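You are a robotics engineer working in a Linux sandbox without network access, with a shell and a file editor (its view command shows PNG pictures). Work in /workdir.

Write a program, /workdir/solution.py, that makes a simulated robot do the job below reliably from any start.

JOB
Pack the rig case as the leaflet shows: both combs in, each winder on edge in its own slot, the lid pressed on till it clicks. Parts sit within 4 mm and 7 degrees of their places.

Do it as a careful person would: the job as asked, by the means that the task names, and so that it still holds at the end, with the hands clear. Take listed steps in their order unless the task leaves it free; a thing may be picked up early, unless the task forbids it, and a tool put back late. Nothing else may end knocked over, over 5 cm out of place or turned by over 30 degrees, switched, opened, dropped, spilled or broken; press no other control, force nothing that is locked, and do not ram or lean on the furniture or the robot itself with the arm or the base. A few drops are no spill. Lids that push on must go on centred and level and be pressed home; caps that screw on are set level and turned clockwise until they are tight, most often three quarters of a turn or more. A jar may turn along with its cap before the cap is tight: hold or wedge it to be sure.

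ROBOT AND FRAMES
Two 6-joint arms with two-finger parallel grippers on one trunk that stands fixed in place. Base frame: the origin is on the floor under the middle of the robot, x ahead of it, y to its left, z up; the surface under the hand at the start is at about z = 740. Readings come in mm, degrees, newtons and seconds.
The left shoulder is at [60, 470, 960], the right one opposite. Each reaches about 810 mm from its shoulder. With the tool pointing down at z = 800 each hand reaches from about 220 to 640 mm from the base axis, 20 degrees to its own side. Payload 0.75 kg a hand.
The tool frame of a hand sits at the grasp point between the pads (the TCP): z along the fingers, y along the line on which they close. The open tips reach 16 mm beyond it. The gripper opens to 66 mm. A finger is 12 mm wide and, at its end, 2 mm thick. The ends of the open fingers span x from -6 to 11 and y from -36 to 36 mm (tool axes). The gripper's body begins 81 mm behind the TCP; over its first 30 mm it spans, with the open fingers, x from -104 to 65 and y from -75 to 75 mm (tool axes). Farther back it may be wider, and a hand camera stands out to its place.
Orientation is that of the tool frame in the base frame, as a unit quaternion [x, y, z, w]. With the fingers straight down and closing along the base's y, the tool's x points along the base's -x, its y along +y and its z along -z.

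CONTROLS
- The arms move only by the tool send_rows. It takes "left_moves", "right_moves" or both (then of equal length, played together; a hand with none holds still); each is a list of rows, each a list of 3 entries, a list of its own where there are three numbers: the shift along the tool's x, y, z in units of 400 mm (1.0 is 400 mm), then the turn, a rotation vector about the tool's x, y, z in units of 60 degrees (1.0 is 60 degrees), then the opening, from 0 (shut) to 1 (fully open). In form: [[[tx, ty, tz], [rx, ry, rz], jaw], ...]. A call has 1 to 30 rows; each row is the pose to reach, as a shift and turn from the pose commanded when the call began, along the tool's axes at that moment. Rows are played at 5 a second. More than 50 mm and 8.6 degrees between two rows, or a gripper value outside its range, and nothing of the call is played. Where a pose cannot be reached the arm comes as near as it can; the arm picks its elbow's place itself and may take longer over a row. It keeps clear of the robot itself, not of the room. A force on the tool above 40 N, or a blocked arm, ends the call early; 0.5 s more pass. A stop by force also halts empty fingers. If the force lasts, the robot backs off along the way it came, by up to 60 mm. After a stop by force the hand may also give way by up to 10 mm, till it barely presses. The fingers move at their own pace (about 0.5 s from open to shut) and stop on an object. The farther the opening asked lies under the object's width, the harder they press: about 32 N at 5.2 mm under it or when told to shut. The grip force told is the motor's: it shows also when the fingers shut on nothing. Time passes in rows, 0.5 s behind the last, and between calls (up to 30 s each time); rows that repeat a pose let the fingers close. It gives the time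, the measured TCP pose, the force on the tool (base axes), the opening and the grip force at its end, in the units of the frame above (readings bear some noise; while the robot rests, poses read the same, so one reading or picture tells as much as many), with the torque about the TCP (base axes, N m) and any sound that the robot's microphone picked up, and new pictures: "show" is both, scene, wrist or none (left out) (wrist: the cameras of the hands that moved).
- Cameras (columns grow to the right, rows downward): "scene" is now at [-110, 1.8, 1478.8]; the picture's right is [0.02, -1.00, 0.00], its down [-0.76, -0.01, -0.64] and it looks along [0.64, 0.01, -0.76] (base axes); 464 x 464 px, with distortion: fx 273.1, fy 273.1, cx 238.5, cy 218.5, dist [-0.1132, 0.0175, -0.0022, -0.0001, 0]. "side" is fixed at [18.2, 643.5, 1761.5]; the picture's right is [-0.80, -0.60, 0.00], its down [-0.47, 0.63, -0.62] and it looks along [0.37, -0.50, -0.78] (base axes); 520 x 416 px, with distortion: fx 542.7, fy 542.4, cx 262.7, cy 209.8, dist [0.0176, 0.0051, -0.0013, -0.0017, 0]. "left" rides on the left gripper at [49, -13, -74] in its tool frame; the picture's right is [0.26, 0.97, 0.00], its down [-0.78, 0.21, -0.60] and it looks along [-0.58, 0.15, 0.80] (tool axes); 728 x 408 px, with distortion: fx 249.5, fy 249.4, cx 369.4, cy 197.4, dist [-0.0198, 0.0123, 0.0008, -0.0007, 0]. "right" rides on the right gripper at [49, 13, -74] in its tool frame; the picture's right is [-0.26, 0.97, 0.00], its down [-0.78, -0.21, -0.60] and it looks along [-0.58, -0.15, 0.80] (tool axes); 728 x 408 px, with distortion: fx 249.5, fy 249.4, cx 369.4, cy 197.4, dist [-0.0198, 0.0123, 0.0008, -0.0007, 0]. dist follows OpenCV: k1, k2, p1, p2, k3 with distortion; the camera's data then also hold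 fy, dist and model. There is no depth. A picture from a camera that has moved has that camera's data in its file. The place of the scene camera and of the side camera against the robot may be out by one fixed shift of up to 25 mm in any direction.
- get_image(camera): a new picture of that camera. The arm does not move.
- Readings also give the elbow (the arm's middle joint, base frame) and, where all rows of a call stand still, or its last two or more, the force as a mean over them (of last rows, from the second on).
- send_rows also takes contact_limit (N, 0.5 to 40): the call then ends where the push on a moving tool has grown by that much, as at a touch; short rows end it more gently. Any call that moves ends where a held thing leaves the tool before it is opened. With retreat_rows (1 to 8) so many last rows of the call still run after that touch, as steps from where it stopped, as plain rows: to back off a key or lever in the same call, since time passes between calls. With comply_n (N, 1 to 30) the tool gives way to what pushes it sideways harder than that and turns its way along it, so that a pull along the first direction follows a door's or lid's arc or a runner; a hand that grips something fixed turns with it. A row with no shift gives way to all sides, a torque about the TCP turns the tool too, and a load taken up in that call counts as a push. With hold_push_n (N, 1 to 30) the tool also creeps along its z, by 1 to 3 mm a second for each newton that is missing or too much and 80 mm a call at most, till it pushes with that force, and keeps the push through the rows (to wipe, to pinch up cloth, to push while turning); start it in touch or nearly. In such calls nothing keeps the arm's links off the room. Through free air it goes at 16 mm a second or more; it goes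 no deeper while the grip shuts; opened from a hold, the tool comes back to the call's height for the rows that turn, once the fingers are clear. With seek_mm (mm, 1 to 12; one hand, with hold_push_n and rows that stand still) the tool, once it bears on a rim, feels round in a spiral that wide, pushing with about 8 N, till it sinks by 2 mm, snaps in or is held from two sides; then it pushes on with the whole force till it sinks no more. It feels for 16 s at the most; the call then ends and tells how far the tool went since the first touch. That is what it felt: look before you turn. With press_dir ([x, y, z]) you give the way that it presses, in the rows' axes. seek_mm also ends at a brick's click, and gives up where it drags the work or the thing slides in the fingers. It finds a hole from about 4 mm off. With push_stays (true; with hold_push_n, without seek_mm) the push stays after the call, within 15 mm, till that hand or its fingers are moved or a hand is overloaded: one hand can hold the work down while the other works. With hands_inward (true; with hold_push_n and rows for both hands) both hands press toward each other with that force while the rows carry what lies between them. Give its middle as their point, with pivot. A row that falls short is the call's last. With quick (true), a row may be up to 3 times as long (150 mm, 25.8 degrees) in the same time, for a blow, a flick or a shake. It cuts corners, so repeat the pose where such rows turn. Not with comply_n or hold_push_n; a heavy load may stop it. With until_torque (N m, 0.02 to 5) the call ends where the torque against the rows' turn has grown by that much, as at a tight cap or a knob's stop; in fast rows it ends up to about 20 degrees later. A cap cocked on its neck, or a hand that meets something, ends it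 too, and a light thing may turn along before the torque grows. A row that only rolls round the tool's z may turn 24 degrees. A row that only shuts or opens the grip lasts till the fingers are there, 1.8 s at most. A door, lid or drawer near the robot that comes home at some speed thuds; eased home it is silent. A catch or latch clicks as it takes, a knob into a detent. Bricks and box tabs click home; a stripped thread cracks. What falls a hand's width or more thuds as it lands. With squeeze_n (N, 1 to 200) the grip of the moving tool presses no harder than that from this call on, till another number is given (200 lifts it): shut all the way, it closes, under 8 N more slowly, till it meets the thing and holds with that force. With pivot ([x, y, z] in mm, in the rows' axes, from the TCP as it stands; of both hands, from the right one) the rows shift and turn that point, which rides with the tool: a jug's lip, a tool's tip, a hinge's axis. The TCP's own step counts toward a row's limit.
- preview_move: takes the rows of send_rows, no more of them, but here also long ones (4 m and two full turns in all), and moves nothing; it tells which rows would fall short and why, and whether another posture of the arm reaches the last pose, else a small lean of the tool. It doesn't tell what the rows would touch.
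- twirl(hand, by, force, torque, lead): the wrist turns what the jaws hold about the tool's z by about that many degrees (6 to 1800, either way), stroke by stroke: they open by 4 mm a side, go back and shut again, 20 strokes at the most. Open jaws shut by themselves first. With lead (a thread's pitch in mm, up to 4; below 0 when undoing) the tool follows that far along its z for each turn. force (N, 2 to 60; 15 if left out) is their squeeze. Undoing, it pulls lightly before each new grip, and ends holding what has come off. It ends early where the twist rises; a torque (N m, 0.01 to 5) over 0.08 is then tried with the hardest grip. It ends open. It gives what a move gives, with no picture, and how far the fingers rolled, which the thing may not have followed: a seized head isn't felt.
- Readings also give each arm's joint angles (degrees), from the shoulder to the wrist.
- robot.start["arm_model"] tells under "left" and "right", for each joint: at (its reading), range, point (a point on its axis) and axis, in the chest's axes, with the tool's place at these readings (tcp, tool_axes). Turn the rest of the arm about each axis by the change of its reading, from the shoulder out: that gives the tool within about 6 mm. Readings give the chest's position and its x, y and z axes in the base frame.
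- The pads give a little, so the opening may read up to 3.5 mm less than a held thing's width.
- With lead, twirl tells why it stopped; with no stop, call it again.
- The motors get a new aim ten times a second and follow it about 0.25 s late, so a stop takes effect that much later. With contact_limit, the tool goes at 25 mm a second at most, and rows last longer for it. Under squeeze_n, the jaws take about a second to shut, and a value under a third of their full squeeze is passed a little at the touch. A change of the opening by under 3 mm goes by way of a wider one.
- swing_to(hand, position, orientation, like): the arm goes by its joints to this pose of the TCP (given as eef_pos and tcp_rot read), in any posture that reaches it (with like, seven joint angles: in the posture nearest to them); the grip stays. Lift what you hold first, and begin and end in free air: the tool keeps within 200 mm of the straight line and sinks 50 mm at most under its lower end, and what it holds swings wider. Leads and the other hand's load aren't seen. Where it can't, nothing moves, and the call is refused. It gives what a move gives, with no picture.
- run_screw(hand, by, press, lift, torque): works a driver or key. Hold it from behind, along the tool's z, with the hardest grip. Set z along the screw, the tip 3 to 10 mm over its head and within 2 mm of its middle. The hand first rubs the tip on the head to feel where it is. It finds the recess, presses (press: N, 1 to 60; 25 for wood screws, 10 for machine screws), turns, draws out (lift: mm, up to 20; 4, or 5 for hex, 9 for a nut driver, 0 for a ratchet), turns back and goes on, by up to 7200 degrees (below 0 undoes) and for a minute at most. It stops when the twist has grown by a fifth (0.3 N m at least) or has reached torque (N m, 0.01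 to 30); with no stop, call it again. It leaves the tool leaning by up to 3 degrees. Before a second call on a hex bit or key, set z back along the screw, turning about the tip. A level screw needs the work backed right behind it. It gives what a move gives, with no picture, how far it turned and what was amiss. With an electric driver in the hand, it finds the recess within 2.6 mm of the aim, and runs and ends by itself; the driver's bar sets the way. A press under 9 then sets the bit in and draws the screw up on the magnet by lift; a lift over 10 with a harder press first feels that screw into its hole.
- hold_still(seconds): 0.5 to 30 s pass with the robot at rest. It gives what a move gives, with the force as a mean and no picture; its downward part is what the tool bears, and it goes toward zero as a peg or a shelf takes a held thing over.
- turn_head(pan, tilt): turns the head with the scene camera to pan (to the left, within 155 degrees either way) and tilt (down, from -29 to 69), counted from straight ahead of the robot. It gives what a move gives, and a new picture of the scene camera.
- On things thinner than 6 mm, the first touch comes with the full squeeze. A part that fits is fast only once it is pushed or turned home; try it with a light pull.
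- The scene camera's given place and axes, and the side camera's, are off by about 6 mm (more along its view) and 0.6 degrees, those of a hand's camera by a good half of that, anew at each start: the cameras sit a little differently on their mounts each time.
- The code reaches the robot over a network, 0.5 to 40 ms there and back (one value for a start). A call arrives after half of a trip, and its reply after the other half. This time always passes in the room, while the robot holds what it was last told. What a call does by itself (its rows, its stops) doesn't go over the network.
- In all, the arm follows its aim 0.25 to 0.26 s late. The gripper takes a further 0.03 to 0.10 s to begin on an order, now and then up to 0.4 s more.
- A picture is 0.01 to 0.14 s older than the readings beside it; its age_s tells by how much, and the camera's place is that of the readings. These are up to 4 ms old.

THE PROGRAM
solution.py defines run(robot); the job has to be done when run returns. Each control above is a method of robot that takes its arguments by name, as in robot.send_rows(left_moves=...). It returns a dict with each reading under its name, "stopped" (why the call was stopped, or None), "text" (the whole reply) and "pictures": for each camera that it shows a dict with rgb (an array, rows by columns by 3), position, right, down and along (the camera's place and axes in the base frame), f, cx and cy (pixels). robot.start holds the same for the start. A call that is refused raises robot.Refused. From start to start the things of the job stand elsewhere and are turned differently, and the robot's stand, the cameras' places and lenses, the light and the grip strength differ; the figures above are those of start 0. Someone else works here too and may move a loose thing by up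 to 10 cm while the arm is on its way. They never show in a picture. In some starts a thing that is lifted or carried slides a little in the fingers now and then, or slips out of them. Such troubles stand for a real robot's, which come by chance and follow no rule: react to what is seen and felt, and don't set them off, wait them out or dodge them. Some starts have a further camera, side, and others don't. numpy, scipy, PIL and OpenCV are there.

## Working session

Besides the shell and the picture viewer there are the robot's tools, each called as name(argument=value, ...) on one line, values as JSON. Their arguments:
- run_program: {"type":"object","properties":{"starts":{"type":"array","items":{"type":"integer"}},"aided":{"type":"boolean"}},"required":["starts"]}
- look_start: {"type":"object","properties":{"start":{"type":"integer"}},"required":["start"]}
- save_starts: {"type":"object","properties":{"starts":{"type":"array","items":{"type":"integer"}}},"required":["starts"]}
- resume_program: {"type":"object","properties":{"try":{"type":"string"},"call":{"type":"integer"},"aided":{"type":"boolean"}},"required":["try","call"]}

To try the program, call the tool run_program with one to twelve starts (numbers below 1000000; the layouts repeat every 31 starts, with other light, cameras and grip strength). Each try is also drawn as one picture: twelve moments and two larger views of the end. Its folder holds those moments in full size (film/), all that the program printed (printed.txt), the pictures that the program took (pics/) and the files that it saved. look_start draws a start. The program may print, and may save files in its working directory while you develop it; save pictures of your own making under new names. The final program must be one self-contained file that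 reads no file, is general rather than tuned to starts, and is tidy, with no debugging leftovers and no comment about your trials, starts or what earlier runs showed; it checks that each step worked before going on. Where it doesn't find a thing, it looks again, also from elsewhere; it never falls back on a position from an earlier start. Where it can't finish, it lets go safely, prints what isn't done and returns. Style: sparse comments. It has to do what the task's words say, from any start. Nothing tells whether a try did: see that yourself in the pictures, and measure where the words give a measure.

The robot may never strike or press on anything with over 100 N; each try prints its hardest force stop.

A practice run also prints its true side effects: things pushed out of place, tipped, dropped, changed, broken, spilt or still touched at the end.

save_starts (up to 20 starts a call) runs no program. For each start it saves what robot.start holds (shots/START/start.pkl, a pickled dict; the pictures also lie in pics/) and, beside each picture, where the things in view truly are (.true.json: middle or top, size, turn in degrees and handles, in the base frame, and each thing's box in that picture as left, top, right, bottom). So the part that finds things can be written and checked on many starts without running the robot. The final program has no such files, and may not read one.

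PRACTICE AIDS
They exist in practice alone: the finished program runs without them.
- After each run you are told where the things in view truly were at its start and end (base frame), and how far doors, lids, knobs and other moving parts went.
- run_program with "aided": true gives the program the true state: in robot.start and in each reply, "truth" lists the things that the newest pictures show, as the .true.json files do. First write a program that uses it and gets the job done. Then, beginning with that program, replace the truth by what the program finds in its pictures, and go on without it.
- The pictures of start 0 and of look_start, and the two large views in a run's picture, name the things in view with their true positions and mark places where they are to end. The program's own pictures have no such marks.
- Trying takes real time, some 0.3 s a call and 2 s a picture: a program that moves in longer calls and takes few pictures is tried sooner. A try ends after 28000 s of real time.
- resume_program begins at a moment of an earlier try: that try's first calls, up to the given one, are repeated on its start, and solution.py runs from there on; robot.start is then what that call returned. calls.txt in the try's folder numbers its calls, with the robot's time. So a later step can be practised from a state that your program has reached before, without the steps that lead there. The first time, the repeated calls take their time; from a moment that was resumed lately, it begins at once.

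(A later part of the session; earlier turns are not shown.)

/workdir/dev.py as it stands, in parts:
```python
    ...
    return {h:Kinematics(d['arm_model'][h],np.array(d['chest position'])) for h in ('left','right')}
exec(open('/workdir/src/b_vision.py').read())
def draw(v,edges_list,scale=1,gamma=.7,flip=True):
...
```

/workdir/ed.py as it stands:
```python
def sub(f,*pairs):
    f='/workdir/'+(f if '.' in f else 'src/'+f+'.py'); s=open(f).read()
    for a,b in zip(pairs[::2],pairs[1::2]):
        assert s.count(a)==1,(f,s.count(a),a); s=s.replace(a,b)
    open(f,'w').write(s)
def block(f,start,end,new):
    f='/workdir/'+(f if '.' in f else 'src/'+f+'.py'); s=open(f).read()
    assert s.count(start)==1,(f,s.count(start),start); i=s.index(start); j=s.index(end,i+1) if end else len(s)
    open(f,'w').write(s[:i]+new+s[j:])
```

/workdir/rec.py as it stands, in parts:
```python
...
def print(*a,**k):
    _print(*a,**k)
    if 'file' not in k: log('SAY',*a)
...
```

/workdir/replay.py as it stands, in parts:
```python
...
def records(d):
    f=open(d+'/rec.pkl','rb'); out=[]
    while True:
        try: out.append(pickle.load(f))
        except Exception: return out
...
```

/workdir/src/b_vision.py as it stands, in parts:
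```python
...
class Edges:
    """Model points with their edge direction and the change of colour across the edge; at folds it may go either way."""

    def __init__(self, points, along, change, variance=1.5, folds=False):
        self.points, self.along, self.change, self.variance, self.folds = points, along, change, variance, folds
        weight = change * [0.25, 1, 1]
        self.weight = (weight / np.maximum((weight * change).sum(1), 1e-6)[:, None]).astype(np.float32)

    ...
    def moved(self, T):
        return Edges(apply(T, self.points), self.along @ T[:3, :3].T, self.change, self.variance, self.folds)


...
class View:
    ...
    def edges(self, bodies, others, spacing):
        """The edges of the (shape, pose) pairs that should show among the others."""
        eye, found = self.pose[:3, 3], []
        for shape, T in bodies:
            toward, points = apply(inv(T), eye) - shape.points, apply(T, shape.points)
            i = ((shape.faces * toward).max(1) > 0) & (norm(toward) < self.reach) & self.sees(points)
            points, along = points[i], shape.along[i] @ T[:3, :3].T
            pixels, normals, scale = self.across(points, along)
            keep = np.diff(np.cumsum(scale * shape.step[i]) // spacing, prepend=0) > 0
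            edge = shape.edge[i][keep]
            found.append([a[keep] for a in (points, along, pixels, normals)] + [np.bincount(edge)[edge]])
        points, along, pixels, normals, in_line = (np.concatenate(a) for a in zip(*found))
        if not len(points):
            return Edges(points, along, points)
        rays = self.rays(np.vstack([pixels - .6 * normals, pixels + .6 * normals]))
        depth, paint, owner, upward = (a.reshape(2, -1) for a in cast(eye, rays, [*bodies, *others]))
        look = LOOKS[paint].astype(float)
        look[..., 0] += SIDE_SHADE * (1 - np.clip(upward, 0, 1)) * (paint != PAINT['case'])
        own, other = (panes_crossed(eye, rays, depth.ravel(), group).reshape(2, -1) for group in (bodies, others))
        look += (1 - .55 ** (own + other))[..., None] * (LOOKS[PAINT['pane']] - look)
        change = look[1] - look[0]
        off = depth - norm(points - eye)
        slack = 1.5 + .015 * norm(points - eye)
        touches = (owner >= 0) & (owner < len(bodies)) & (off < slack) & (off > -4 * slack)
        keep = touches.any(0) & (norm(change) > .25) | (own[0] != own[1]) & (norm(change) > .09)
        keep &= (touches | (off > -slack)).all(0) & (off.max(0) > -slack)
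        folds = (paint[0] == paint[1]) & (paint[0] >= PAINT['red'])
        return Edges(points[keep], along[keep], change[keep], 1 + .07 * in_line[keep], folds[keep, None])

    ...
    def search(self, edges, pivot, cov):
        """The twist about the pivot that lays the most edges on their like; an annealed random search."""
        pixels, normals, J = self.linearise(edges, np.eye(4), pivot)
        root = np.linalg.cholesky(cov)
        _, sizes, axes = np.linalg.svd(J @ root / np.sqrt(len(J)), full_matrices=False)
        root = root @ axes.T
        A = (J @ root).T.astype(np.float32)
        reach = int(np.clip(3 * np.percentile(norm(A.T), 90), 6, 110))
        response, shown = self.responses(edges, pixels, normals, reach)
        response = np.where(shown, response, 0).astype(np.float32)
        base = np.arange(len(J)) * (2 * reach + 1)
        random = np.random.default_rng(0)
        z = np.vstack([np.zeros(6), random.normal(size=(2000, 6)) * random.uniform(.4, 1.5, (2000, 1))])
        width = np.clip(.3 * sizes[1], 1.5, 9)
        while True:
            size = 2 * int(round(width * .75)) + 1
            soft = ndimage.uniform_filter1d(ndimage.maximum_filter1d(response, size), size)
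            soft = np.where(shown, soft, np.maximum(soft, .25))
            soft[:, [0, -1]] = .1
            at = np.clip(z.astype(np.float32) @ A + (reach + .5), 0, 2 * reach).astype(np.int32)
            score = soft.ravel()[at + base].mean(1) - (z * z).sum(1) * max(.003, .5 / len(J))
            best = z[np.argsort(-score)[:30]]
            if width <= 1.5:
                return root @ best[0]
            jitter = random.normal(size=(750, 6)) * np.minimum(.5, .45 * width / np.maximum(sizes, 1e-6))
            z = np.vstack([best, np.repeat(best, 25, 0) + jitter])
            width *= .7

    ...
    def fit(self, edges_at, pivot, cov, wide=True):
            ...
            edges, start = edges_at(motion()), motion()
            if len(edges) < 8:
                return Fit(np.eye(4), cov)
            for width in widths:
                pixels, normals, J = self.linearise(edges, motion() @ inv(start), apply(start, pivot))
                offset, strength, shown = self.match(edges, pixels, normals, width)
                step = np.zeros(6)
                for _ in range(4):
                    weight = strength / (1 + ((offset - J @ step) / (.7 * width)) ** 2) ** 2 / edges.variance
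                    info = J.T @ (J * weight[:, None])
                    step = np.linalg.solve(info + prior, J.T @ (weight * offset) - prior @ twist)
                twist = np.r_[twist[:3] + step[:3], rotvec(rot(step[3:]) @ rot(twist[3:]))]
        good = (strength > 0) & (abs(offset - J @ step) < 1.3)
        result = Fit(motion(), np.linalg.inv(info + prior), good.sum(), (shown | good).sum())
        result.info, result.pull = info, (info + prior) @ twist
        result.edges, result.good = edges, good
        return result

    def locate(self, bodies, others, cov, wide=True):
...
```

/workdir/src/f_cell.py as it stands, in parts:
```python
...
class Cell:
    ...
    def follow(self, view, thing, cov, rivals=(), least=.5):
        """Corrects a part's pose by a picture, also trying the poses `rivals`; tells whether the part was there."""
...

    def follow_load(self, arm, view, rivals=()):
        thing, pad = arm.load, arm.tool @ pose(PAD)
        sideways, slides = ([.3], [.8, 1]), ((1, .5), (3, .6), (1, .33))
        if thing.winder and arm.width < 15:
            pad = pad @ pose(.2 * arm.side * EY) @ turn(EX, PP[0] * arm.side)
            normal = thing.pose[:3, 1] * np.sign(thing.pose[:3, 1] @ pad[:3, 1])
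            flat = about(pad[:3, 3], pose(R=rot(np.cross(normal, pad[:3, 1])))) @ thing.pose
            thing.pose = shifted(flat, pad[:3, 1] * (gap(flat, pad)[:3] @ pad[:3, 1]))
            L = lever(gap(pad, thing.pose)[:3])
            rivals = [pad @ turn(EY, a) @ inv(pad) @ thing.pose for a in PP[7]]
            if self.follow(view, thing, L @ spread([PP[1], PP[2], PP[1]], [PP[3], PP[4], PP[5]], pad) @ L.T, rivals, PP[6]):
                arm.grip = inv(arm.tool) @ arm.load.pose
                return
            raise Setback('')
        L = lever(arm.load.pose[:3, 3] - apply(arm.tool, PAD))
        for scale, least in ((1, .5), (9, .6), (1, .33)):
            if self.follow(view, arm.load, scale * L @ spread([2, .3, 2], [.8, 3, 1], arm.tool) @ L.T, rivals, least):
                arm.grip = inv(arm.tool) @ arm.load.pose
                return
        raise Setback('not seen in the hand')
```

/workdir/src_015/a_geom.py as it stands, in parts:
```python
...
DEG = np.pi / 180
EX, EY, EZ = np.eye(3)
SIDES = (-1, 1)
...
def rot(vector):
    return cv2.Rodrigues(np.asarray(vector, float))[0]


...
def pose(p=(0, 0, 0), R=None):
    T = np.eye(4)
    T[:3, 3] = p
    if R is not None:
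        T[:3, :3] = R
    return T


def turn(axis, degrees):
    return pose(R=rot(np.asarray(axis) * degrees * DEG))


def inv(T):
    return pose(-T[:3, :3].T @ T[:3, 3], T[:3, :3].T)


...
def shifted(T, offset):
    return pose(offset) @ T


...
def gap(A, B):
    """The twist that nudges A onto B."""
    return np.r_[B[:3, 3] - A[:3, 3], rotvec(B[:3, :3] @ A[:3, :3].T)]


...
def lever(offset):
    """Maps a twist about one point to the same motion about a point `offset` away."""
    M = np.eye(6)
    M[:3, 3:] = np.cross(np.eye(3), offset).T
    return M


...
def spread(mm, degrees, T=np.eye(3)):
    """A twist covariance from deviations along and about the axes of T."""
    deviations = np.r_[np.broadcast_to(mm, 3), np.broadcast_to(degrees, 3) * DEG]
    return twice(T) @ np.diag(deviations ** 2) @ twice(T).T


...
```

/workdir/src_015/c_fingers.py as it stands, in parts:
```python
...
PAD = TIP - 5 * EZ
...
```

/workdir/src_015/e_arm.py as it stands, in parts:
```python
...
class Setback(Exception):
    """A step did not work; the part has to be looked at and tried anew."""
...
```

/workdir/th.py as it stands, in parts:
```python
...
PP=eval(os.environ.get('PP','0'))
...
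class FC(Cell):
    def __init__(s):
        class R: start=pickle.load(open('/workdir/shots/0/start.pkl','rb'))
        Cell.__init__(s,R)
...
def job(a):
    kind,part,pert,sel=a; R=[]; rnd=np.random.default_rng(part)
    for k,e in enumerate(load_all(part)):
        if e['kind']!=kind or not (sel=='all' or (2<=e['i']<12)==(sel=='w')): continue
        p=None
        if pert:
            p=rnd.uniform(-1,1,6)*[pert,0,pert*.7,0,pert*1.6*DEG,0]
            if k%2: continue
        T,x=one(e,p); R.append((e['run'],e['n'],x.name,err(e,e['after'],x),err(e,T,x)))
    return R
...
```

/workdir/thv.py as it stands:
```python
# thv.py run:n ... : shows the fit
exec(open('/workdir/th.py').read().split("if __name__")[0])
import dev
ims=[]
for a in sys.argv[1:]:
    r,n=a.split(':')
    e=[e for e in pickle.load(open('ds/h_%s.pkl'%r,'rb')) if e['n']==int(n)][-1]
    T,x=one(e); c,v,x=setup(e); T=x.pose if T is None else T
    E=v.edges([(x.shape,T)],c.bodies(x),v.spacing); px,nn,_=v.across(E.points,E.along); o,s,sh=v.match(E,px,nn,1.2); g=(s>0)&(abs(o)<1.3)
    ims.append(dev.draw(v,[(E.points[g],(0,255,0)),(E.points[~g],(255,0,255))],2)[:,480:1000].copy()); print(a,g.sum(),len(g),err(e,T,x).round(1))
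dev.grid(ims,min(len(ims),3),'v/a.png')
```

View /workdir/v/a.png

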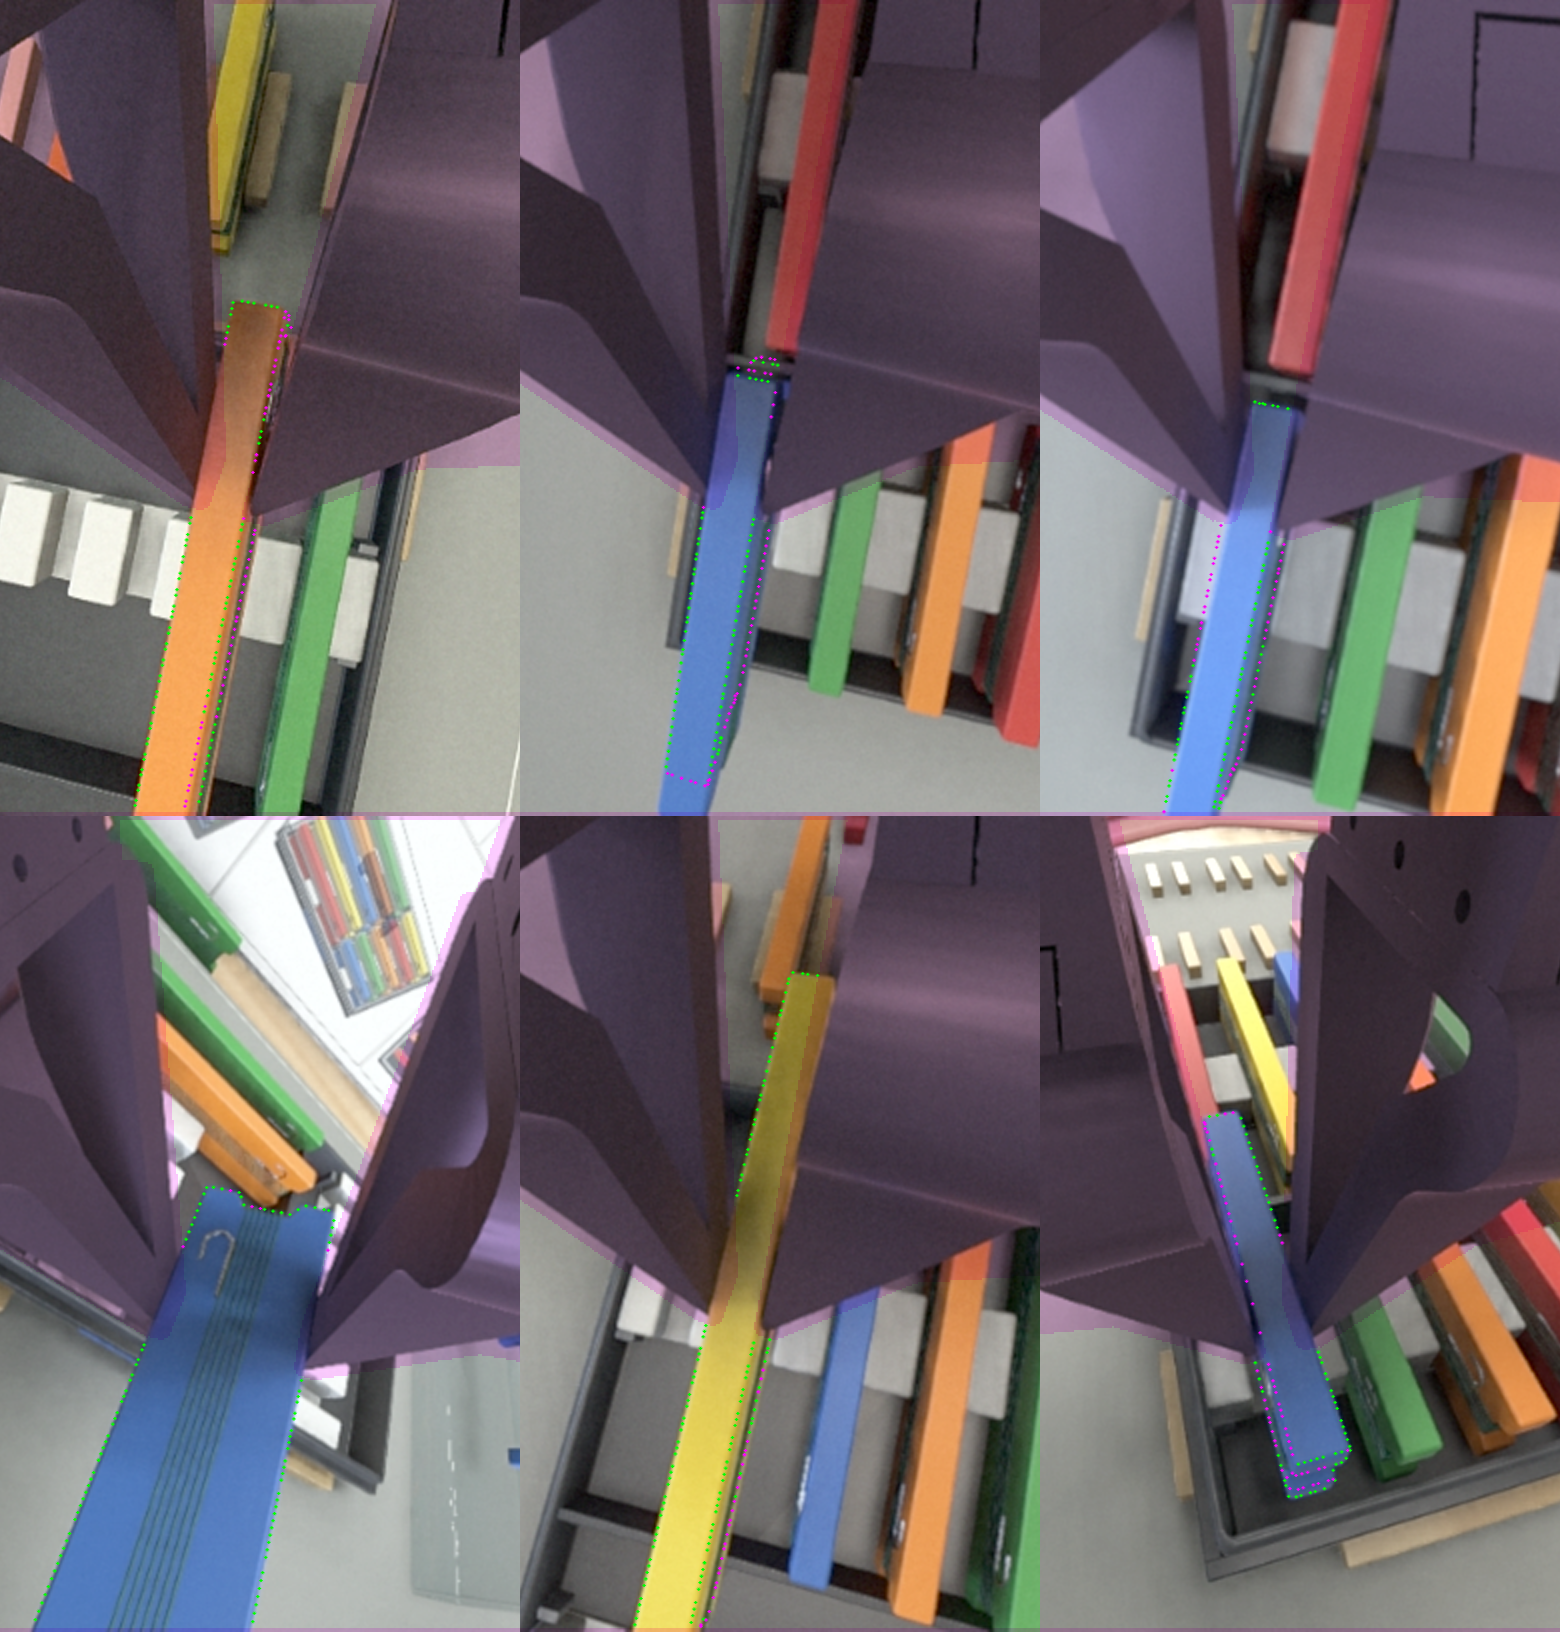

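```bash
cd /workdir && export OMP_NUM_THREADS=1 && PYTHONPATH=. python3 - <<'E'
from ed import *
sub('src/b_vision.py','''score = soft.ravel()[at + base].mean(1) - (z * z)''','''score = np.average(soft.ravel()[at + base], 1, edges.trust) - (z * z)''',
'''    def __init__(self, points, along, change, variance=1.5, folds=False):
        self.points, self.along, self.change, self.variance, self.folds = points, along, change, variance, folds
''','''    def __init__(self, points, along, change, trust=.67, folds=False):
        self.points, self.along, self.change, self.folds = points, along, change, folds
        self.trust = np.broadcast_to(trust, len(points))
''','self.change, self.variance, self.folds)','self.change, self.trust, self.folds)',
'''        return Edges(points[keep], along[keep], change[keep], 1 + .07 * in_line[keep], folds[keep, None])''',
'''        trust = np.where(folds, PP[8], 1) / (1 + .07 * in_line)
        return Edges(points[keep], along[keep], change[keep], trust[keep], folds[keep, None])''',
'''** 2) ** 2 / edges.variance''','''** 2) ** 2 * edges.trust''',
'''        result.edges, result.good = edges, good
''','''        result.edges, result.good = edges, good
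        if PP[9]: result.evidence = (edges.trust @ good) ** 3 / (edges.trust @ (shown | good) + .1) ** 2
''')
E
for p in "(.2,3,.12,.35,6,.3,.33,(-10,10),1,0)" "(.2,3,.12,.35,6,.3,.33,(-10,10),1,1)" "(.2,3,.12,.35,6,.3,.33,(-10,10),.4,1)" "(.2,3,.12,.35,6,.3,.33,(-10,10),.15,1)"; do echo $p; PP=$p N=0 python3 th.py load w | grep new;  PP=$p N=0 python3 th.py load w 7 | grep new; done
```

```text
(.2,3,.12,.35,6,.3,.33,(-10,10),1,0)
winder new n 669 lost 0 mean [-0.07  0.03  0.02  0.16] rms [0.48 0.76 0.73 1.07] >2.5mm 16 >4mm 3 >4deg 8
winder new n 327 lost 0 mean [0.03 0.13 0.02 0.48] rms [0.89 1.38 1.08 1.34] >2.5mm 46 >4mm 16 >4deg 6
(.2,3,.12,.35,6,.3,.33,(-10,10),1,1)
winder new n 669 lost 0 mean [-0.07  0.04  0.02  0.18] rms [0.48 0.76 0.75 1.09] >2.5mm 18 >4mm 3 >4deg 9
winder new n 327 lost 0 mean [0.01 0.12 0.05 0.54] rms [0.84 1.43 1.1  1.42] >2.5mm 50 >4mm 18 >4deg 8
(.2,3,.12,.35,6,.3,.33,(-10,10),.4,1)
winder new n 669 lost 0 mean [-0.06  0.05 -0.03  0.15] rms [0.48 0.74 0.69 1.04] >2.5mm 11 >4mm 3 >4deg 7
winder new n 327 lost 0 mean [ 0.05  0.14 -0.03  0.47] rms [0.89 1.39 1.07 1.38] >2.5mm 48 >4mm 16 >4deg 9
(.2,3,.12,.35,6,.3,.33,(-10,10),.15,1)
winder new n 669 lost 0 mean [-0.06  0.05 -0.02  0.18] rms [0.47 0.74 0.72 1.09] >2.5mm 11 >4mm 5 >4deg 8
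winder new n 327 lost 1 mean [ 0.05  0.16 -0.05  0.52] rms [0.9  1.39 1.06 1.35] >2.5mm 47 >4mm 16 >4deg 7
```

```bash
cd /workdir && export OMP_NUM_THREADS=1 && PYTHONPATH=. python3 - <<'E'
from ed import *
sub('th.py','''p=rnd.uniform(-1,1,6)*[pert,0,pert*.7,0,pert*1.6*DEG,0]''','''p=rnd.uniform(-1,1,6)*[2,0,2,0,pert*1.6*DEG,0]; p[:3]+=e['tool'][2,:3]*[1,0,1]*rnd.uniform(0,pert)''',
'''(2<=e['i']<12)==(sel=='w')''','''(2<=e['i']<12 and e.get('width',0)<15)==(sel=='w')''')
E
for p in "(.2,3,.12,.35,6,.3,.33,(-10,10),.4,0)" "(.2,3,.12,.35,6,.3,.33,(),.4,0)" "(.2,3,.08,.25,5,.2,.33,(-10,10),.4,0)" "(.2,3,.15,.5,5,.35,.33,(-10,10),.4,0)" "(.2,2.2,.12,.35,4,.3,.33,(-8,8),.4,0)"  "(0,3,.12,.35,5,.3,.33,(-10,10),.4,0)"; do echo $p; PP=$p N=0 python3 th.py load w | grep new;  PP=$p N=0 python3 th.py load w 7 | grep new; done; SRC=/workdir/src_015 N=0 python3 th.py load w 7
```

```text
(.2,3,.12,.35,6,.3,.33,(-10,10),.4,0)
winder new n 629 lost 0 mean [-0.07  0.05 -0.02  0.19] rms [0.47 0.76 0.7  1.09] >2.5mm 13 >4mm 3 >4deg 6
winder new n 307 lost 0 mean [-0.07 -0.04  0.42  0.28] rms [0.51 0.8  1.1  1.09] >2.5mm 16 >4mm 8 >4deg 2
(.2,3,.12,.35,6,.3,.33,(),.4,0)
winder new n 629 lost 0 mean [-0.08  0.06 -0.02  0.15] rms [0.47 0.75 0.7  1.01] >2.5mm 13 >4mm 3 >4deg 5
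winder new n 307 lost 1 mean [-0.07 -0.03  0.52  0.47] rms [0.51 0.83 1.33 1.55] >2.5mm 23 >4mm 11 >4deg 10
(.2,3,.08,.25,5,.2,.33,(-10,10),.4,0)
winder new n 629 lost 0 mean [-0.07  0.04 -0.03  0.25] rms [0.47 0.77 0.73 1.12] >2.5mm 17 >4mm 3 >4deg 13
winder new n 307 lost 1 mean [-0.08 -0.04  0.37  0.41] rms [0.52 0.85 1.09 1.26] >2.5mm 17 >4mm 8 >4deg 3
(.2,3,.15,.5,5,.35,.33,(-10,10),.4,0)
winder new n 629 lost 0 mean [-0.08  0.06 -0.03  0.15] rms [0.46 0.72 0.69 0.97] >2.5mm 9 >4mm 2 >4deg 1
winder new n 307 lost 0 mean [-0.07 -0.05  0.49  0.44] rms [0.46 0.87 1.19 1.42] >2.5mm 18 >4mm 8 >4deg 7
(.2,2.2,.12,.35,4,.3,.33,(-8,8),.4,0)
winder new n 629 lost 0 mean [-0.08  0.07  0.03  0.09] rms [0.46 0.72 0.75 0.95] >2.5mm 17 >4mm 2 >4deg 3
winder new n 307 lost 2 mean [-0.07 -0.08  0.88  0.6 ] rms [0.51 1.04 1.76 1.59] >2.5mm 43 >4mm 18 >4deg 10
(0,3,.12,.35,5,.3,.33,(-10,10),.4,0)
winder new n 629 lost 0 mean [-0.1   0.   -0.01  0.18] rms [0.48 0.73 0.72 1.03] >2.5mm 14 >4mm 4 >4deg 4
winder new n 307 lost 0 mean [-0.09 -0.09  0.45  0.39] rms [0.51 0.87 1.16 1.34] >2.5mm 20 >4mm 8 >4deg 3
winder old n 307 lost 1 mean [-0.06  0.09  0.18 -0.23] rms [0.48 1.23 1.1  1.62] >2.5mm 18 >4mm 9 >4deg 7
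winder new n 307 lost 0 mean [ 0.01 -0.13  1.89  2.14] rms [0.56 1.58 2.93 3.62] >2.5mm 128 >4mm 65 >4deg 80
```

```bash
cd /workdir && export OMP_NUM_THREADS=1 && PYTHONPATH=. python3 - <<'E'
from ed import *
sub('src/f_cell.py','''pose(.2 * arm.side * EY) @ turn(EX, PP[0] * arm.side)''','pose(PP[0] * arm.side * EY)',
'''rivals = [pad @ turn(EY, a) @ inv(pad) @ thing.pose for a in PP[7]]''','''rivals = [shifted(pad @ turn(EY, a) @ inv(pad) @ thing.pose, -z * EZ) for a, z in PP[7]]''')
E
for p in "(.2,3.5,.14,.45,6,.35,.33,((-10,0),(10,0),(0,5)),.4,0)" "(.2,3,.14,.45,5,.35,.33,((-9,3),(9,3),(0,5)),.4,0)" "(0,3,.2,.45,5,.35,.33,((-9,3),(9,3),(0,5)),.4,0)" "(.2,3,.14,.45,5,.35,.33,((-9,3),(9,3),(0,5)),1,0)" "(.2,3,.14,.45,5,.35,.33,((-9,3),(9,3),(0,5)),.4,1)"; do echo $p; PP=$p N=0 python3 th.py load w | grep new;  PP=$p N=0 python3 th.py load w 7 | grep new; done
```

```text
(.2,3.5,.14,.45,6,.35,.33,((-10,0),(10,0),(0,5)),.4,0)
winder new n 629 lost 0 mean [-0.1   0.01 -0.11  0.19] rms [0.48 0.73 0.89 1.01] >2.5mm 12 >4mm 3 >4deg 5
winder new n 307 lost 0 mean [-0.1  -0.05  0.19  0.31] rms [0.48 0.84 0.86 1.2 ] >2.5mm 13 >4mm 3 >4deg 3
(.2,3,.14,.45,5,.35,.33,((-9,3),(9,3),(0,5)),.4,0)
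winder new n 629 lost 0 mean [-0.1   0.03 -0.12  0.14] rms [0.48 0.72 0.84 0.98] >2.5mm 14 >4mm 5 >4deg 3
winder new n 307 lost 0 mean [-0.11 -0.05  0.23  0.43] rms [0.51 0.86 0.98 1.32] >2.5mm 18 >4mm 4 >4deg 6
(0,3,.2,.45,5,.35,.33,((-9,3),(9,3),(0,5)),.4,0)
winder new n 629 lost 0 mean [ 0.02 -0.09  0.3   0.15] rms [0.89 0.8  0.96 0.92] >2.5mm 18 >4mm 2 >4deg 0
winder new n 307 lost 0 mean [ 0.01 -0.22  0.68  0.41] rms [0.46 0.94 1.18 1.17] >2.5mm 23 >4mm 2 >4deg 3
(.2,3,.14,.45,5,.35,.33,((-9,3),(9,3),(0,5)),1,0)
winder new n 629 lost 0 mean [-0.11  0.02 -0.1   0.15] rms [0.48 0.75 0.88 1.05] >2.5mm 18 >4mm 5 >4deg 6
winder new n 307 lost 0 mean [-0.12 -0.08  0.25  0.44] rms [0.5  0.9  1.01 1.35] >2.5mm 27 >4mm 3 >4deg 6
(.2,3,.14,.45,5,.35,.33,((-9,3),(9,3),(0,5)),.4,1)
winder new n 629 lost 0 mean [-0.11  0.04 -0.14  0.14] rms [0.48 0.75 0.91 1.  ] >2.5mm 23 >4mm 8 >4deg 2
winder new n 307 lost 0 mean [-0.12 -0.04  0.23  0.42] rms [0.52 0.92 1.01 1.29] >2.5mm 19 >4mm 5 >4deg 6
```

```bash
cd /workdir && export OMP_NUM_THREADS=1 && ls runs/015_start7; cat > fin.py <<'E'
# fin.py pattern: last true place of every packed part against the case
import sys
from replay import *
import numpy as np
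O={'long': ['red', 'yellow', 'blue', 'orange', 'green'], 'short': ['blue', 'green', 'orange', 'red', 'yellow']}
A={'long':[],'short':[]}
for d in sorted(glob.glob('runs/'+sys.argv[1])):
    T={}
    for n,k,r in records(d):
        if isinstance(r,dict) and r['pictures']:
            for t in r.get('truth',[]):
                if 'yaw' in t: T[t['name']]=t
    b=np.array(T['case kit board']['centre'])+[25,0,2]; s=''
    case=[t for n,t in T.items() if 'case' in n and 'board' not in n and 'lid' not in n][0]
    for kind,y in (('long',45.65),('short',-68.85)):
        for i,c in enumerate(O[kind]):
            t=[t for n,t in T.items() if '%s %s'%(kind,c) in n][0]; e=np.array(t['centre'])-[*case['centre'][:2],b[2]]-[(i-2)*26,y,22]
            if abs(e).max()<8: A[kind].append(e)
            s+=' %4.1f,%4.1f'%tuple(e[:2])
    print(d[5:].ljust(12),(np.array(case['centre'])-b)[:2],s)
for k,a in A.items(): print(k,np.mean(a,0).round(2),np.std(a,0).round(2))
E
python3 fin.py "015*"; grep -h "released off" runs/015*/log.txt | awk '{gsub(/[][]/,""); if ($6>1.8||$6<-1.8) print}' | wc -l
```

```text
calls.txt
film
film.png
log.txt
pics
printed.txt
rec.pkl
solution.py
015_start0   [0. 1.]   1.0,-0.6  1.0, 0.4  0.0,-1.6  0.0, 1.4  0.0,-1.6  0.0,-0.2  0.0,-0.2  0.0,-1.2  0.0,-1.2  0.0,-0.2
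015_start1   [0. 0.]   1.0,-0.6  1.0, 2.4  1.0,-0.6  1.0,-0.6  1.0, 1.4  0.0,-2.2  0.0,-0.2  0.0, 0.8  0.0,-0.2  0.0, 0.8
015_start10  [1. 0.]  -1.0, 2.4 -1.0, 0.4  0.0, 0.4 -1.0,-0.6  0.0,-0.6  0.0,-1.2  0.0, 0.8  0.0,-0.2  0.0, 0.8  0.0,-1.2
015_start11  [1. 0.]  -1.0, 0.4 -1.0,-0.6 -1.0,-0.6 -1.0,-0.6 -1.0, 0.4 -1.0, 0.8 -1.0,-0.2 -1.0, 0.8 -1.0, 1.8 -1.0,-0.2
015_start33  [0. 0.]   0.0, 1.4  0.0, 0.4  0.0, 1.4  0.0, 2.4  0.0, 0.4  0.0, 0.8  0.0, 0.8  1.0, 0.8  0.0,-0.2  0.0,-0.2
015_start34  [1. 0.]   0.0,-0.6  0.0, 0.4  0.0,-0.6  0.0,-1.6  0.0,-0.6  0.0,-0.2  0.0, 1.8  0.0,-0.2  0.0,-0.2  0.0,-0.2
015_start4   [1. 0.]  -1.0, 0.4 -1.0, 2.4 -1.0, 1.4 -1.0, 0.4 -1.0,-0.6  0.0,-2.2  0.0,-0.2  0.0, 0.8  0.0,-1.2  0.0, 0.8
015_start5   [0. 0.]   0.0,-1.6  0.0,-1.6  0.0,-1.6  0.0,-1.6  0.0,-0.6  0.0,-0.2  0.0,-0.2  0.0, 0.8  0.0, 0.8  0.0,-1.2
015_start6   [-1.  1.]   0.0, 2.4  0.0, 1.4  0.0, 1.4  0.0,-0.6  0.0, 0.4 -76.0,-45.2 -23.0,-3.2 -18.0,-0.2 -14.0,-0.2 -10.0, 0.8
015_start7   [1. 0.]   0.0,-0.6  0.0,-1.6  0.0, 2.4  0.0,-1.6  0.0,-0.6 -1.0,-1.2 -1.0,-1.2  0.0,-0.2 -1.0, 0.8 -1.0, 0.8
015_start8   [0. 0.]   0.0,-0.6  0.0,-0.6  1.0,-1.6  0.0,-0.6  1.0,-2.6  0.0, 0.8  1.0,-2.2  1.0,-1.2  0.0,-1.2  0.0,-0.2
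015_start9   [1. 1.]  -1.0,-0.6 -1.0,-0.6 -1.0,-0.6  0.0, 0.4 -1.0,-0.6 -1.0,-0.2 -1.0,-0.2 -1.0,-0.2 -1.0,-0.2 -1.0,-0.2
long [-0.13 -0.12  0.  ] [0.64 1.23 0.  ]
short [-0.2  -0.08  0.  ] [0.52 0.91 0.  ]
9
```

```bash
cd /workdir && export OMP_NUM_THREADS=1 && PYTHONPATH=. python3 - <<'E'
from ed import *
block('src/f_cell.py','    def follow_load(',None,'''    def follow_load(self, arm, view, rivals=()):
        """Corrects where the load sits; a winder held by its faces can only slide and swivel in the pads' plane."""
        thing, pad = arm.load, arm.tool @ pose(PAD + .2 * arm.side * EY)
        snug = spread([2, .3, 2], [.8, 3, 1], pad)
        attempts = [(snug, .5), (9 * snug, .6), (snug, .33)]
        if thing.winder and arm.width < 15:
            held = inv(pad) @ thing.pose
            held = pose(R=rot(np.cross(held[:3, 1], EY) * np.sign(held[1, 1]))) @ held
            held[1, 3] = 0
            thing.pose = pad @ held
            rivals = [pad @ turn(EY, 10 * side) @ held for side in SIDES] + [shifted(thing.pose, -5 * EZ)]
            attempts[0] = spread([3.5, .14, 3.5], [.45, 6, .35], pad), .33
        L = lever(gap(pad, thing.pose)[:3])
        if not any(self.follow(view, thing, L @ cov @ L.T, rivals, least) for cov, least in attempts):
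            raise Setback('not seen in the hand')
        arm.grip = inv(arm.tool) @ thing.pose
''')
sub('src/b_vision.py','PP[8]','.4','''        if PP[9]: result.evidence = (edges.trust @ good) ** 3 / (edges.trust @ (shown | good) + .1) ** 2
''','')
E
python3 th.py load all; python3 th.py free all; python3 th.py confirm all
```

```text
winder old n 669 lost 3 mean [-0.04  0.06  0.18 -0.23] rms [0.53 0.99 1.1  1.75] >2.5mm 39 >4mm 16 >4deg 20
winder new n 669 lost 0 mean [-0.09  0.01 -0.1   0.17] rms [0.48 0.74 0.87 1.04] >2.5mm 12 >4mm 3 >4deg 7
comb old n 130 lost 0 mean [-0.13  0.01  0.15  0.06] rms [0.44 0.55 0.48 0.74] >2.5mm 1 >4mm 0 >4deg 0
comb new n 130 lost 0 mean [-0.12  0.    0.14  0.06] rms [0.43 0.55 0.48 0.74] >2.5mm 1 >4mm 0 >4deg 0
lid old n 53 lost 0 mean [-0.22 -0.35  0.01  0.14] rms [0.61 0.6  0.4  0.37] >2.5mm 0 >4mm 0 >4deg 0
lid new n 53 lost 2 mean [-0.2  -0.33 -0.04  0.12] rms [0.61 0.58 0.41 0.36] >2.5mm 0 >4mm 0 >4deg 0
015_start10 130 long green w [ 0.3  0.9 -0.8  1.1] [ 0.1  1.2 -2.8  1.3]
015_start10 151 long orange  [-0.1  0.6 -0.  -2.1] [  1.9   3.9 -12.8  -1.6]
015_start10 153 long orange  [-1.   0.2 -0.1 -1.7] [-1.5  1.4 -4.2  1.8]
015_start10 155 long orange  [-0.2  0.6  0.  -1.2] [-0.7  1.7 -3.8  2.1]
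015_start4 452 short blue w [ 0.5  0.6  1.1 -1.3] [ 0.6  1.6 -2.6 -0.9]
014_start23 277 long yellow  [1.5 0.1 0.7 5.1] [-3.2  1.4 -1.4 -2.1]
014_start26 291 long red win [ 0.3  1.1 -0.9 -0.3] [ 0.1  1.8 -2.6 -0.4]
014_start26 522 short blue w [ 0.  -0.4  2.8 -0.7] [ 0.3  0.6 -3.9  6.8]
015_start7 79 comb [-0.1  3.3 -0.8  0.8] [-0.1  3.3 -0.8  0.8]
winder old n 763 lost 1 mean [0.06 0.15 0.38 0.91] rms [0.51 0.62 0.79 1.76] >2.5mm 16 >4mm 7 >4deg 23
winder new n 763 lost 0 mean [-0.15  0.14  0.34  1.55] rms [0.68 0.6  0.76 2.47] >2.5mm 18 >4mm 7 >4deg 65
comb old n 133 lost 1 mean [-0.13  0.1   0.33  0.33] rms [0.31 0.51 0.6  0.49] >2.5mm 1 >4mm 0 >4deg 0
comb new n 133 lost 0 mean [-0.13 -0.1   0.33  0.39] rms [0.3  2.3  0.63 0.55] >2.5mm 3 >4mm 1 >4deg 0
lid old n 58 lost 0 mean [ 0.   -0.38  0.    0.2 ] rms [0.37 0.5  0.29 0.23] >2.5mm 0 >4mm 0 >4deg 0
lid new n 58 lost 0 mean [-0.01 -0.37 -0.03  0.19] rms [0.37 0.5  0.3  0.23] >2.5mm 0 >4mm 0 >4deg 0
014_start18 304 short yellow [ 1.  -0.2  3.9  1.9] [ 0.5 -0.1  3.8  0.5]
014_start24 200 long blue wi [-1.3  2.1  6.5  1.5] [-0.2  1.9  5.9  2.5]
014_start27 357 short yellow [-0.3  0.6  0.3  1.7] [-1.3  0.4  0.5  5.5]
015_start0 141 long green w [1.6 0.  2.2 7.7] [ 1.8 -0.1  2.2  8.4]
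015_start0 339 short red wi [-0.3 -0.4  0.5  0.8] [-1.6 -0.4  0.7  5.1]
015_start10 115 long green w [ 0.1 -0.1  2.5  2.6] [ 0.6 -0.8  6.2  0.3]
015_start10 143 long orange  [ 4.2 -0.   2.5 18.6] [ 4.3  0.   2.4 19.1]
015_start10 147 long orange  [ 4.1  0.2  2.4 18.6] [ 4.3  0.2  2.4 19.2]
015_start10 299 short yellow [ 1.3 -0.8  1.6  3.4] [ 1.4 -1.8  2.7  4.2]
015_start33 145 long orange  [0.  0.4 1.  0.5] [1.8 0.6 0.2 6.2]
015_start33 225 long yellow  [-0.3  0.6  0.2  1.6] [-1.8  0.6 -0.1  6.8]
015_start33 242 long yellow  [ 0.6 -0.9  4.2  1. ] [ 0.1 -0.9  4.1  1.7]
winder old n 245 lost 32 mean [-0.04 -0.02 -0.    0.16] rms [0.36 0.49 0.11 0.17] >2.5mm 0 >4mm 0 >4deg 0
winder new n 245 lost 24 mean [ 0.03 -0.03  0.01  0.13] rms [0.37 0.47 0.11 0.15] >2.5mm 0 >4mm 0 >4deg 0
comb old n 8 lost 1 mean [-0.15  0.04  0.53  0.05] rms [0.28 0.32 0.53 0.05] >2.5mm 0 >4mm 0 >4deg 0
comb new n 8 lost 1 mean [-0.15  0.04  0.52  0.05] rms [0.27 0.32 0.52 0.05] >2.5mm 0 >4mm 0 >4deg 0
lid old n 21 lost 4 mean [ 0.25 -0.16  0.26  0.1 ] rms [0.61 0.45 0.53 0.1 ] >2.5mm 0 >4mm 0 >4deg 0
lid new n 21 lost 5 mean [ 0.3  -0.13  0.01  0.09] rms [0.66 0.43 0.47 0.1 ] >2.5mm 0 >4mm 0 >4deg 0
014_start18 306 short yellow [ 0.1 -0.   0.   0.2] None
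015_start9 473 short orange [0.3 0.6 0.2 0.2] None
```

```bash
cd /workdir && export OMP_NUM_THREADS=1 && PYTHONPATH=. python3 - <<'E'
from ed import *
sub('src/b_vision.py','np.where(folds, .4, 1)','np.where(folds, PP[0], 1)','-4 * slack','-PP[1] * slack','1, edges.trust)','1, edges.trust ** PP[2])')
E
for p in "(1,1,0)" "(1,4,0)" "(.4,1,0)" "(1,1,1)" "(1,2,0)"; do echo $p; PP=$p N=0 python3 th.py free all | grep new; PP=$p N=0 python3 th.py load all | grep new | grep -v comb;  done; PP="(1,4,0)" python3 thv.py 015_start10:151 015_start10:147 015_start33:225
```

```text
(1,1,0)
winder new n 763 lost 1 mean [0.06 0.16 0.38 0.91] rms [0.51 0.62 0.78 1.76] >2.5mm 16 >4mm 7 >4deg 23
comb new n 133 lost 1 mean [-0.14  0.1   0.33  0.33] rms [0.31 0.51 0.61 0.49] >2.5mm 1 >4mm 0 >4deg 0
lid new n 58 lost 0 mean [ 0.   -0.37  0.    0.2 ] rms [0.37 0.5  0.29 0.23] >2.5mm 0 >4mm 0 >4deg 0
winder new n 669 lost 0 mean [-0.09  0.01 -0.08  0.16] rms [0.49 0.82 0.8  1.11] >2.5mm 21 >4mm 7 >4deg 6
lid new n 53 lost 0 mean [-0.22 -0.35  0.04  0.14] rms [0.61 0.59 0.4  0.37] >2.5mm 0 >4mm 0 >4deg 0
(1,4,0)
winder new n 763 lost 0 mean [-0.22  0.14  0.33  1.72] rms [0.74 0.61 0.8  2.61] >2.5mm 21 >4mm 8 >4deg 74
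comb new n 133 lost 0 mean [-0.13 -0.1   0.34  0.38] rms [0.3  2.3  0.61 0.53] >2.5mm 2 >4mm 1 >4deg 0
lid new n 58 lost 0 mean [ 0.01 -0.36  0.02  0.2 ] rms [0.36 0.5  0.3  0.24] >2.5mm 0 >4mm 0 >4deg 0
winder new n 669 lost 0 mean [-0.09  0.01 -0.06  0.17] rms [0.49 0.78 0.9  1.05] >2.5mm 19 >4mm 6 >4deg 6
lid new n 53 lost 0 mean [-0.23 -0.32  0.06  0.15] rms [0.62 0.57 0.4  0.39] >2.5mm 0 >4mm 0 >4deg 0
(.4,1,0)
winder new n 763 lost 1 mean [0.06 0.15 0.38 0.9 ] rms [0.51 0.61 0.76 1.79] >2.5mm 17 >4mm 6 >4deg 26
comb new n 133 lost 1 mean [-0.14  0.1   0.33  0.33] rms [0.31 0.51 0.61 0.49] >2.5mm 1 >4mm 0 >4deg 0
lid new n 58 lost 0 mean [-0.01 -0.39 -0.02  0.19] rms [0.37 0.51 0.29 0.23] >2.5mm 0 >4mm 0 >4deg 0
winder new n 669 lost 0 mean [-0.08  0.01 -0.08  0.19] rms [0.47 0.87 0.83 1.15] >2.5mm 20 >4mm 3 >4deg 13
lid new n 53 lost 2 mean [-0.19 -0.34  0.01  0.12] rms [0.61 0.59 0.4  0.36] >2.5mm 0 >4mm 0 >4deg 0
(1,1,1)
winder new n 763 lost 1 mean [0.06 0.16 0.37 0.91] rms [0.51 0.61 0.79 1.77] >2.5mm 16 >4mm 6 >4deg 22
comb new n 133 lost 1 mean [-0.14  0.1   0.33  0.33] rms [0.31 0.51 0.61 0.49] >2.5mm 1 >4mm 0 >4deg 0
lid new n 58 lost 0 mean [ 0.   -0.37 -0.04  0.2 ] rms [0.37 0.49 0.3  0.23] >2.5mm 0 >4mm 0 >4deg 0
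winder new n 669 lost 0 mean [-0.09  0.02 -0.08  0.16] rms [0.48 0.81 0.82 1.09] >2.5mm 23 >4mm 6 >4deg 4
lid new n 53 lost 0 mean [-0.23 -0.35  0.04  0.14] rms [0.61 0.59 0.4  0.37] >2.5mm 0 >4mm 0 >4deg 0
(1,2,0)
winder new n 763 lost 1 mean [0.05 0.15 0.37 0.97] rms [0.52 0.61 0.81 1.84] >2.5mm 18 >4mm 7 >4deg 26
comb new n 133 lost 1 mean [-0.14  0.1   0.33  0.33] rms [0.31 0.51 0.61 0.48] >2.5mm 1 >4mm 0 >4deg 0
lid new n 58 lost 0 mean [ 0.01 -0.37  0.02  0.19] rms [0.37 0.5  0.3  0.23] >2.5mm 0 >4mm 0 >4deg 0
winder new n 669 lost 0 mean [-0.09  0.02 -0.07  0.18] rms [0.49 0.79 0.93 1.07] >2.5mm 22 >4mm 6 >4deg 6
lid new n 53 lost 0 mean [-0.24 -0.34  0.06  0.14] rms [0.62 0.57 0.4  0.38] >2.5mm 0 >4mm 0 >4deg 0
015_start10:151 78 93 [  1.9   3.9 -12.8  -1.6]
015_start10:147 168 198 [ 4.3  0.2  2.4 19.2]
015_start33:225 212 241 [-1.8  0.7 -0.1  6.7]
```

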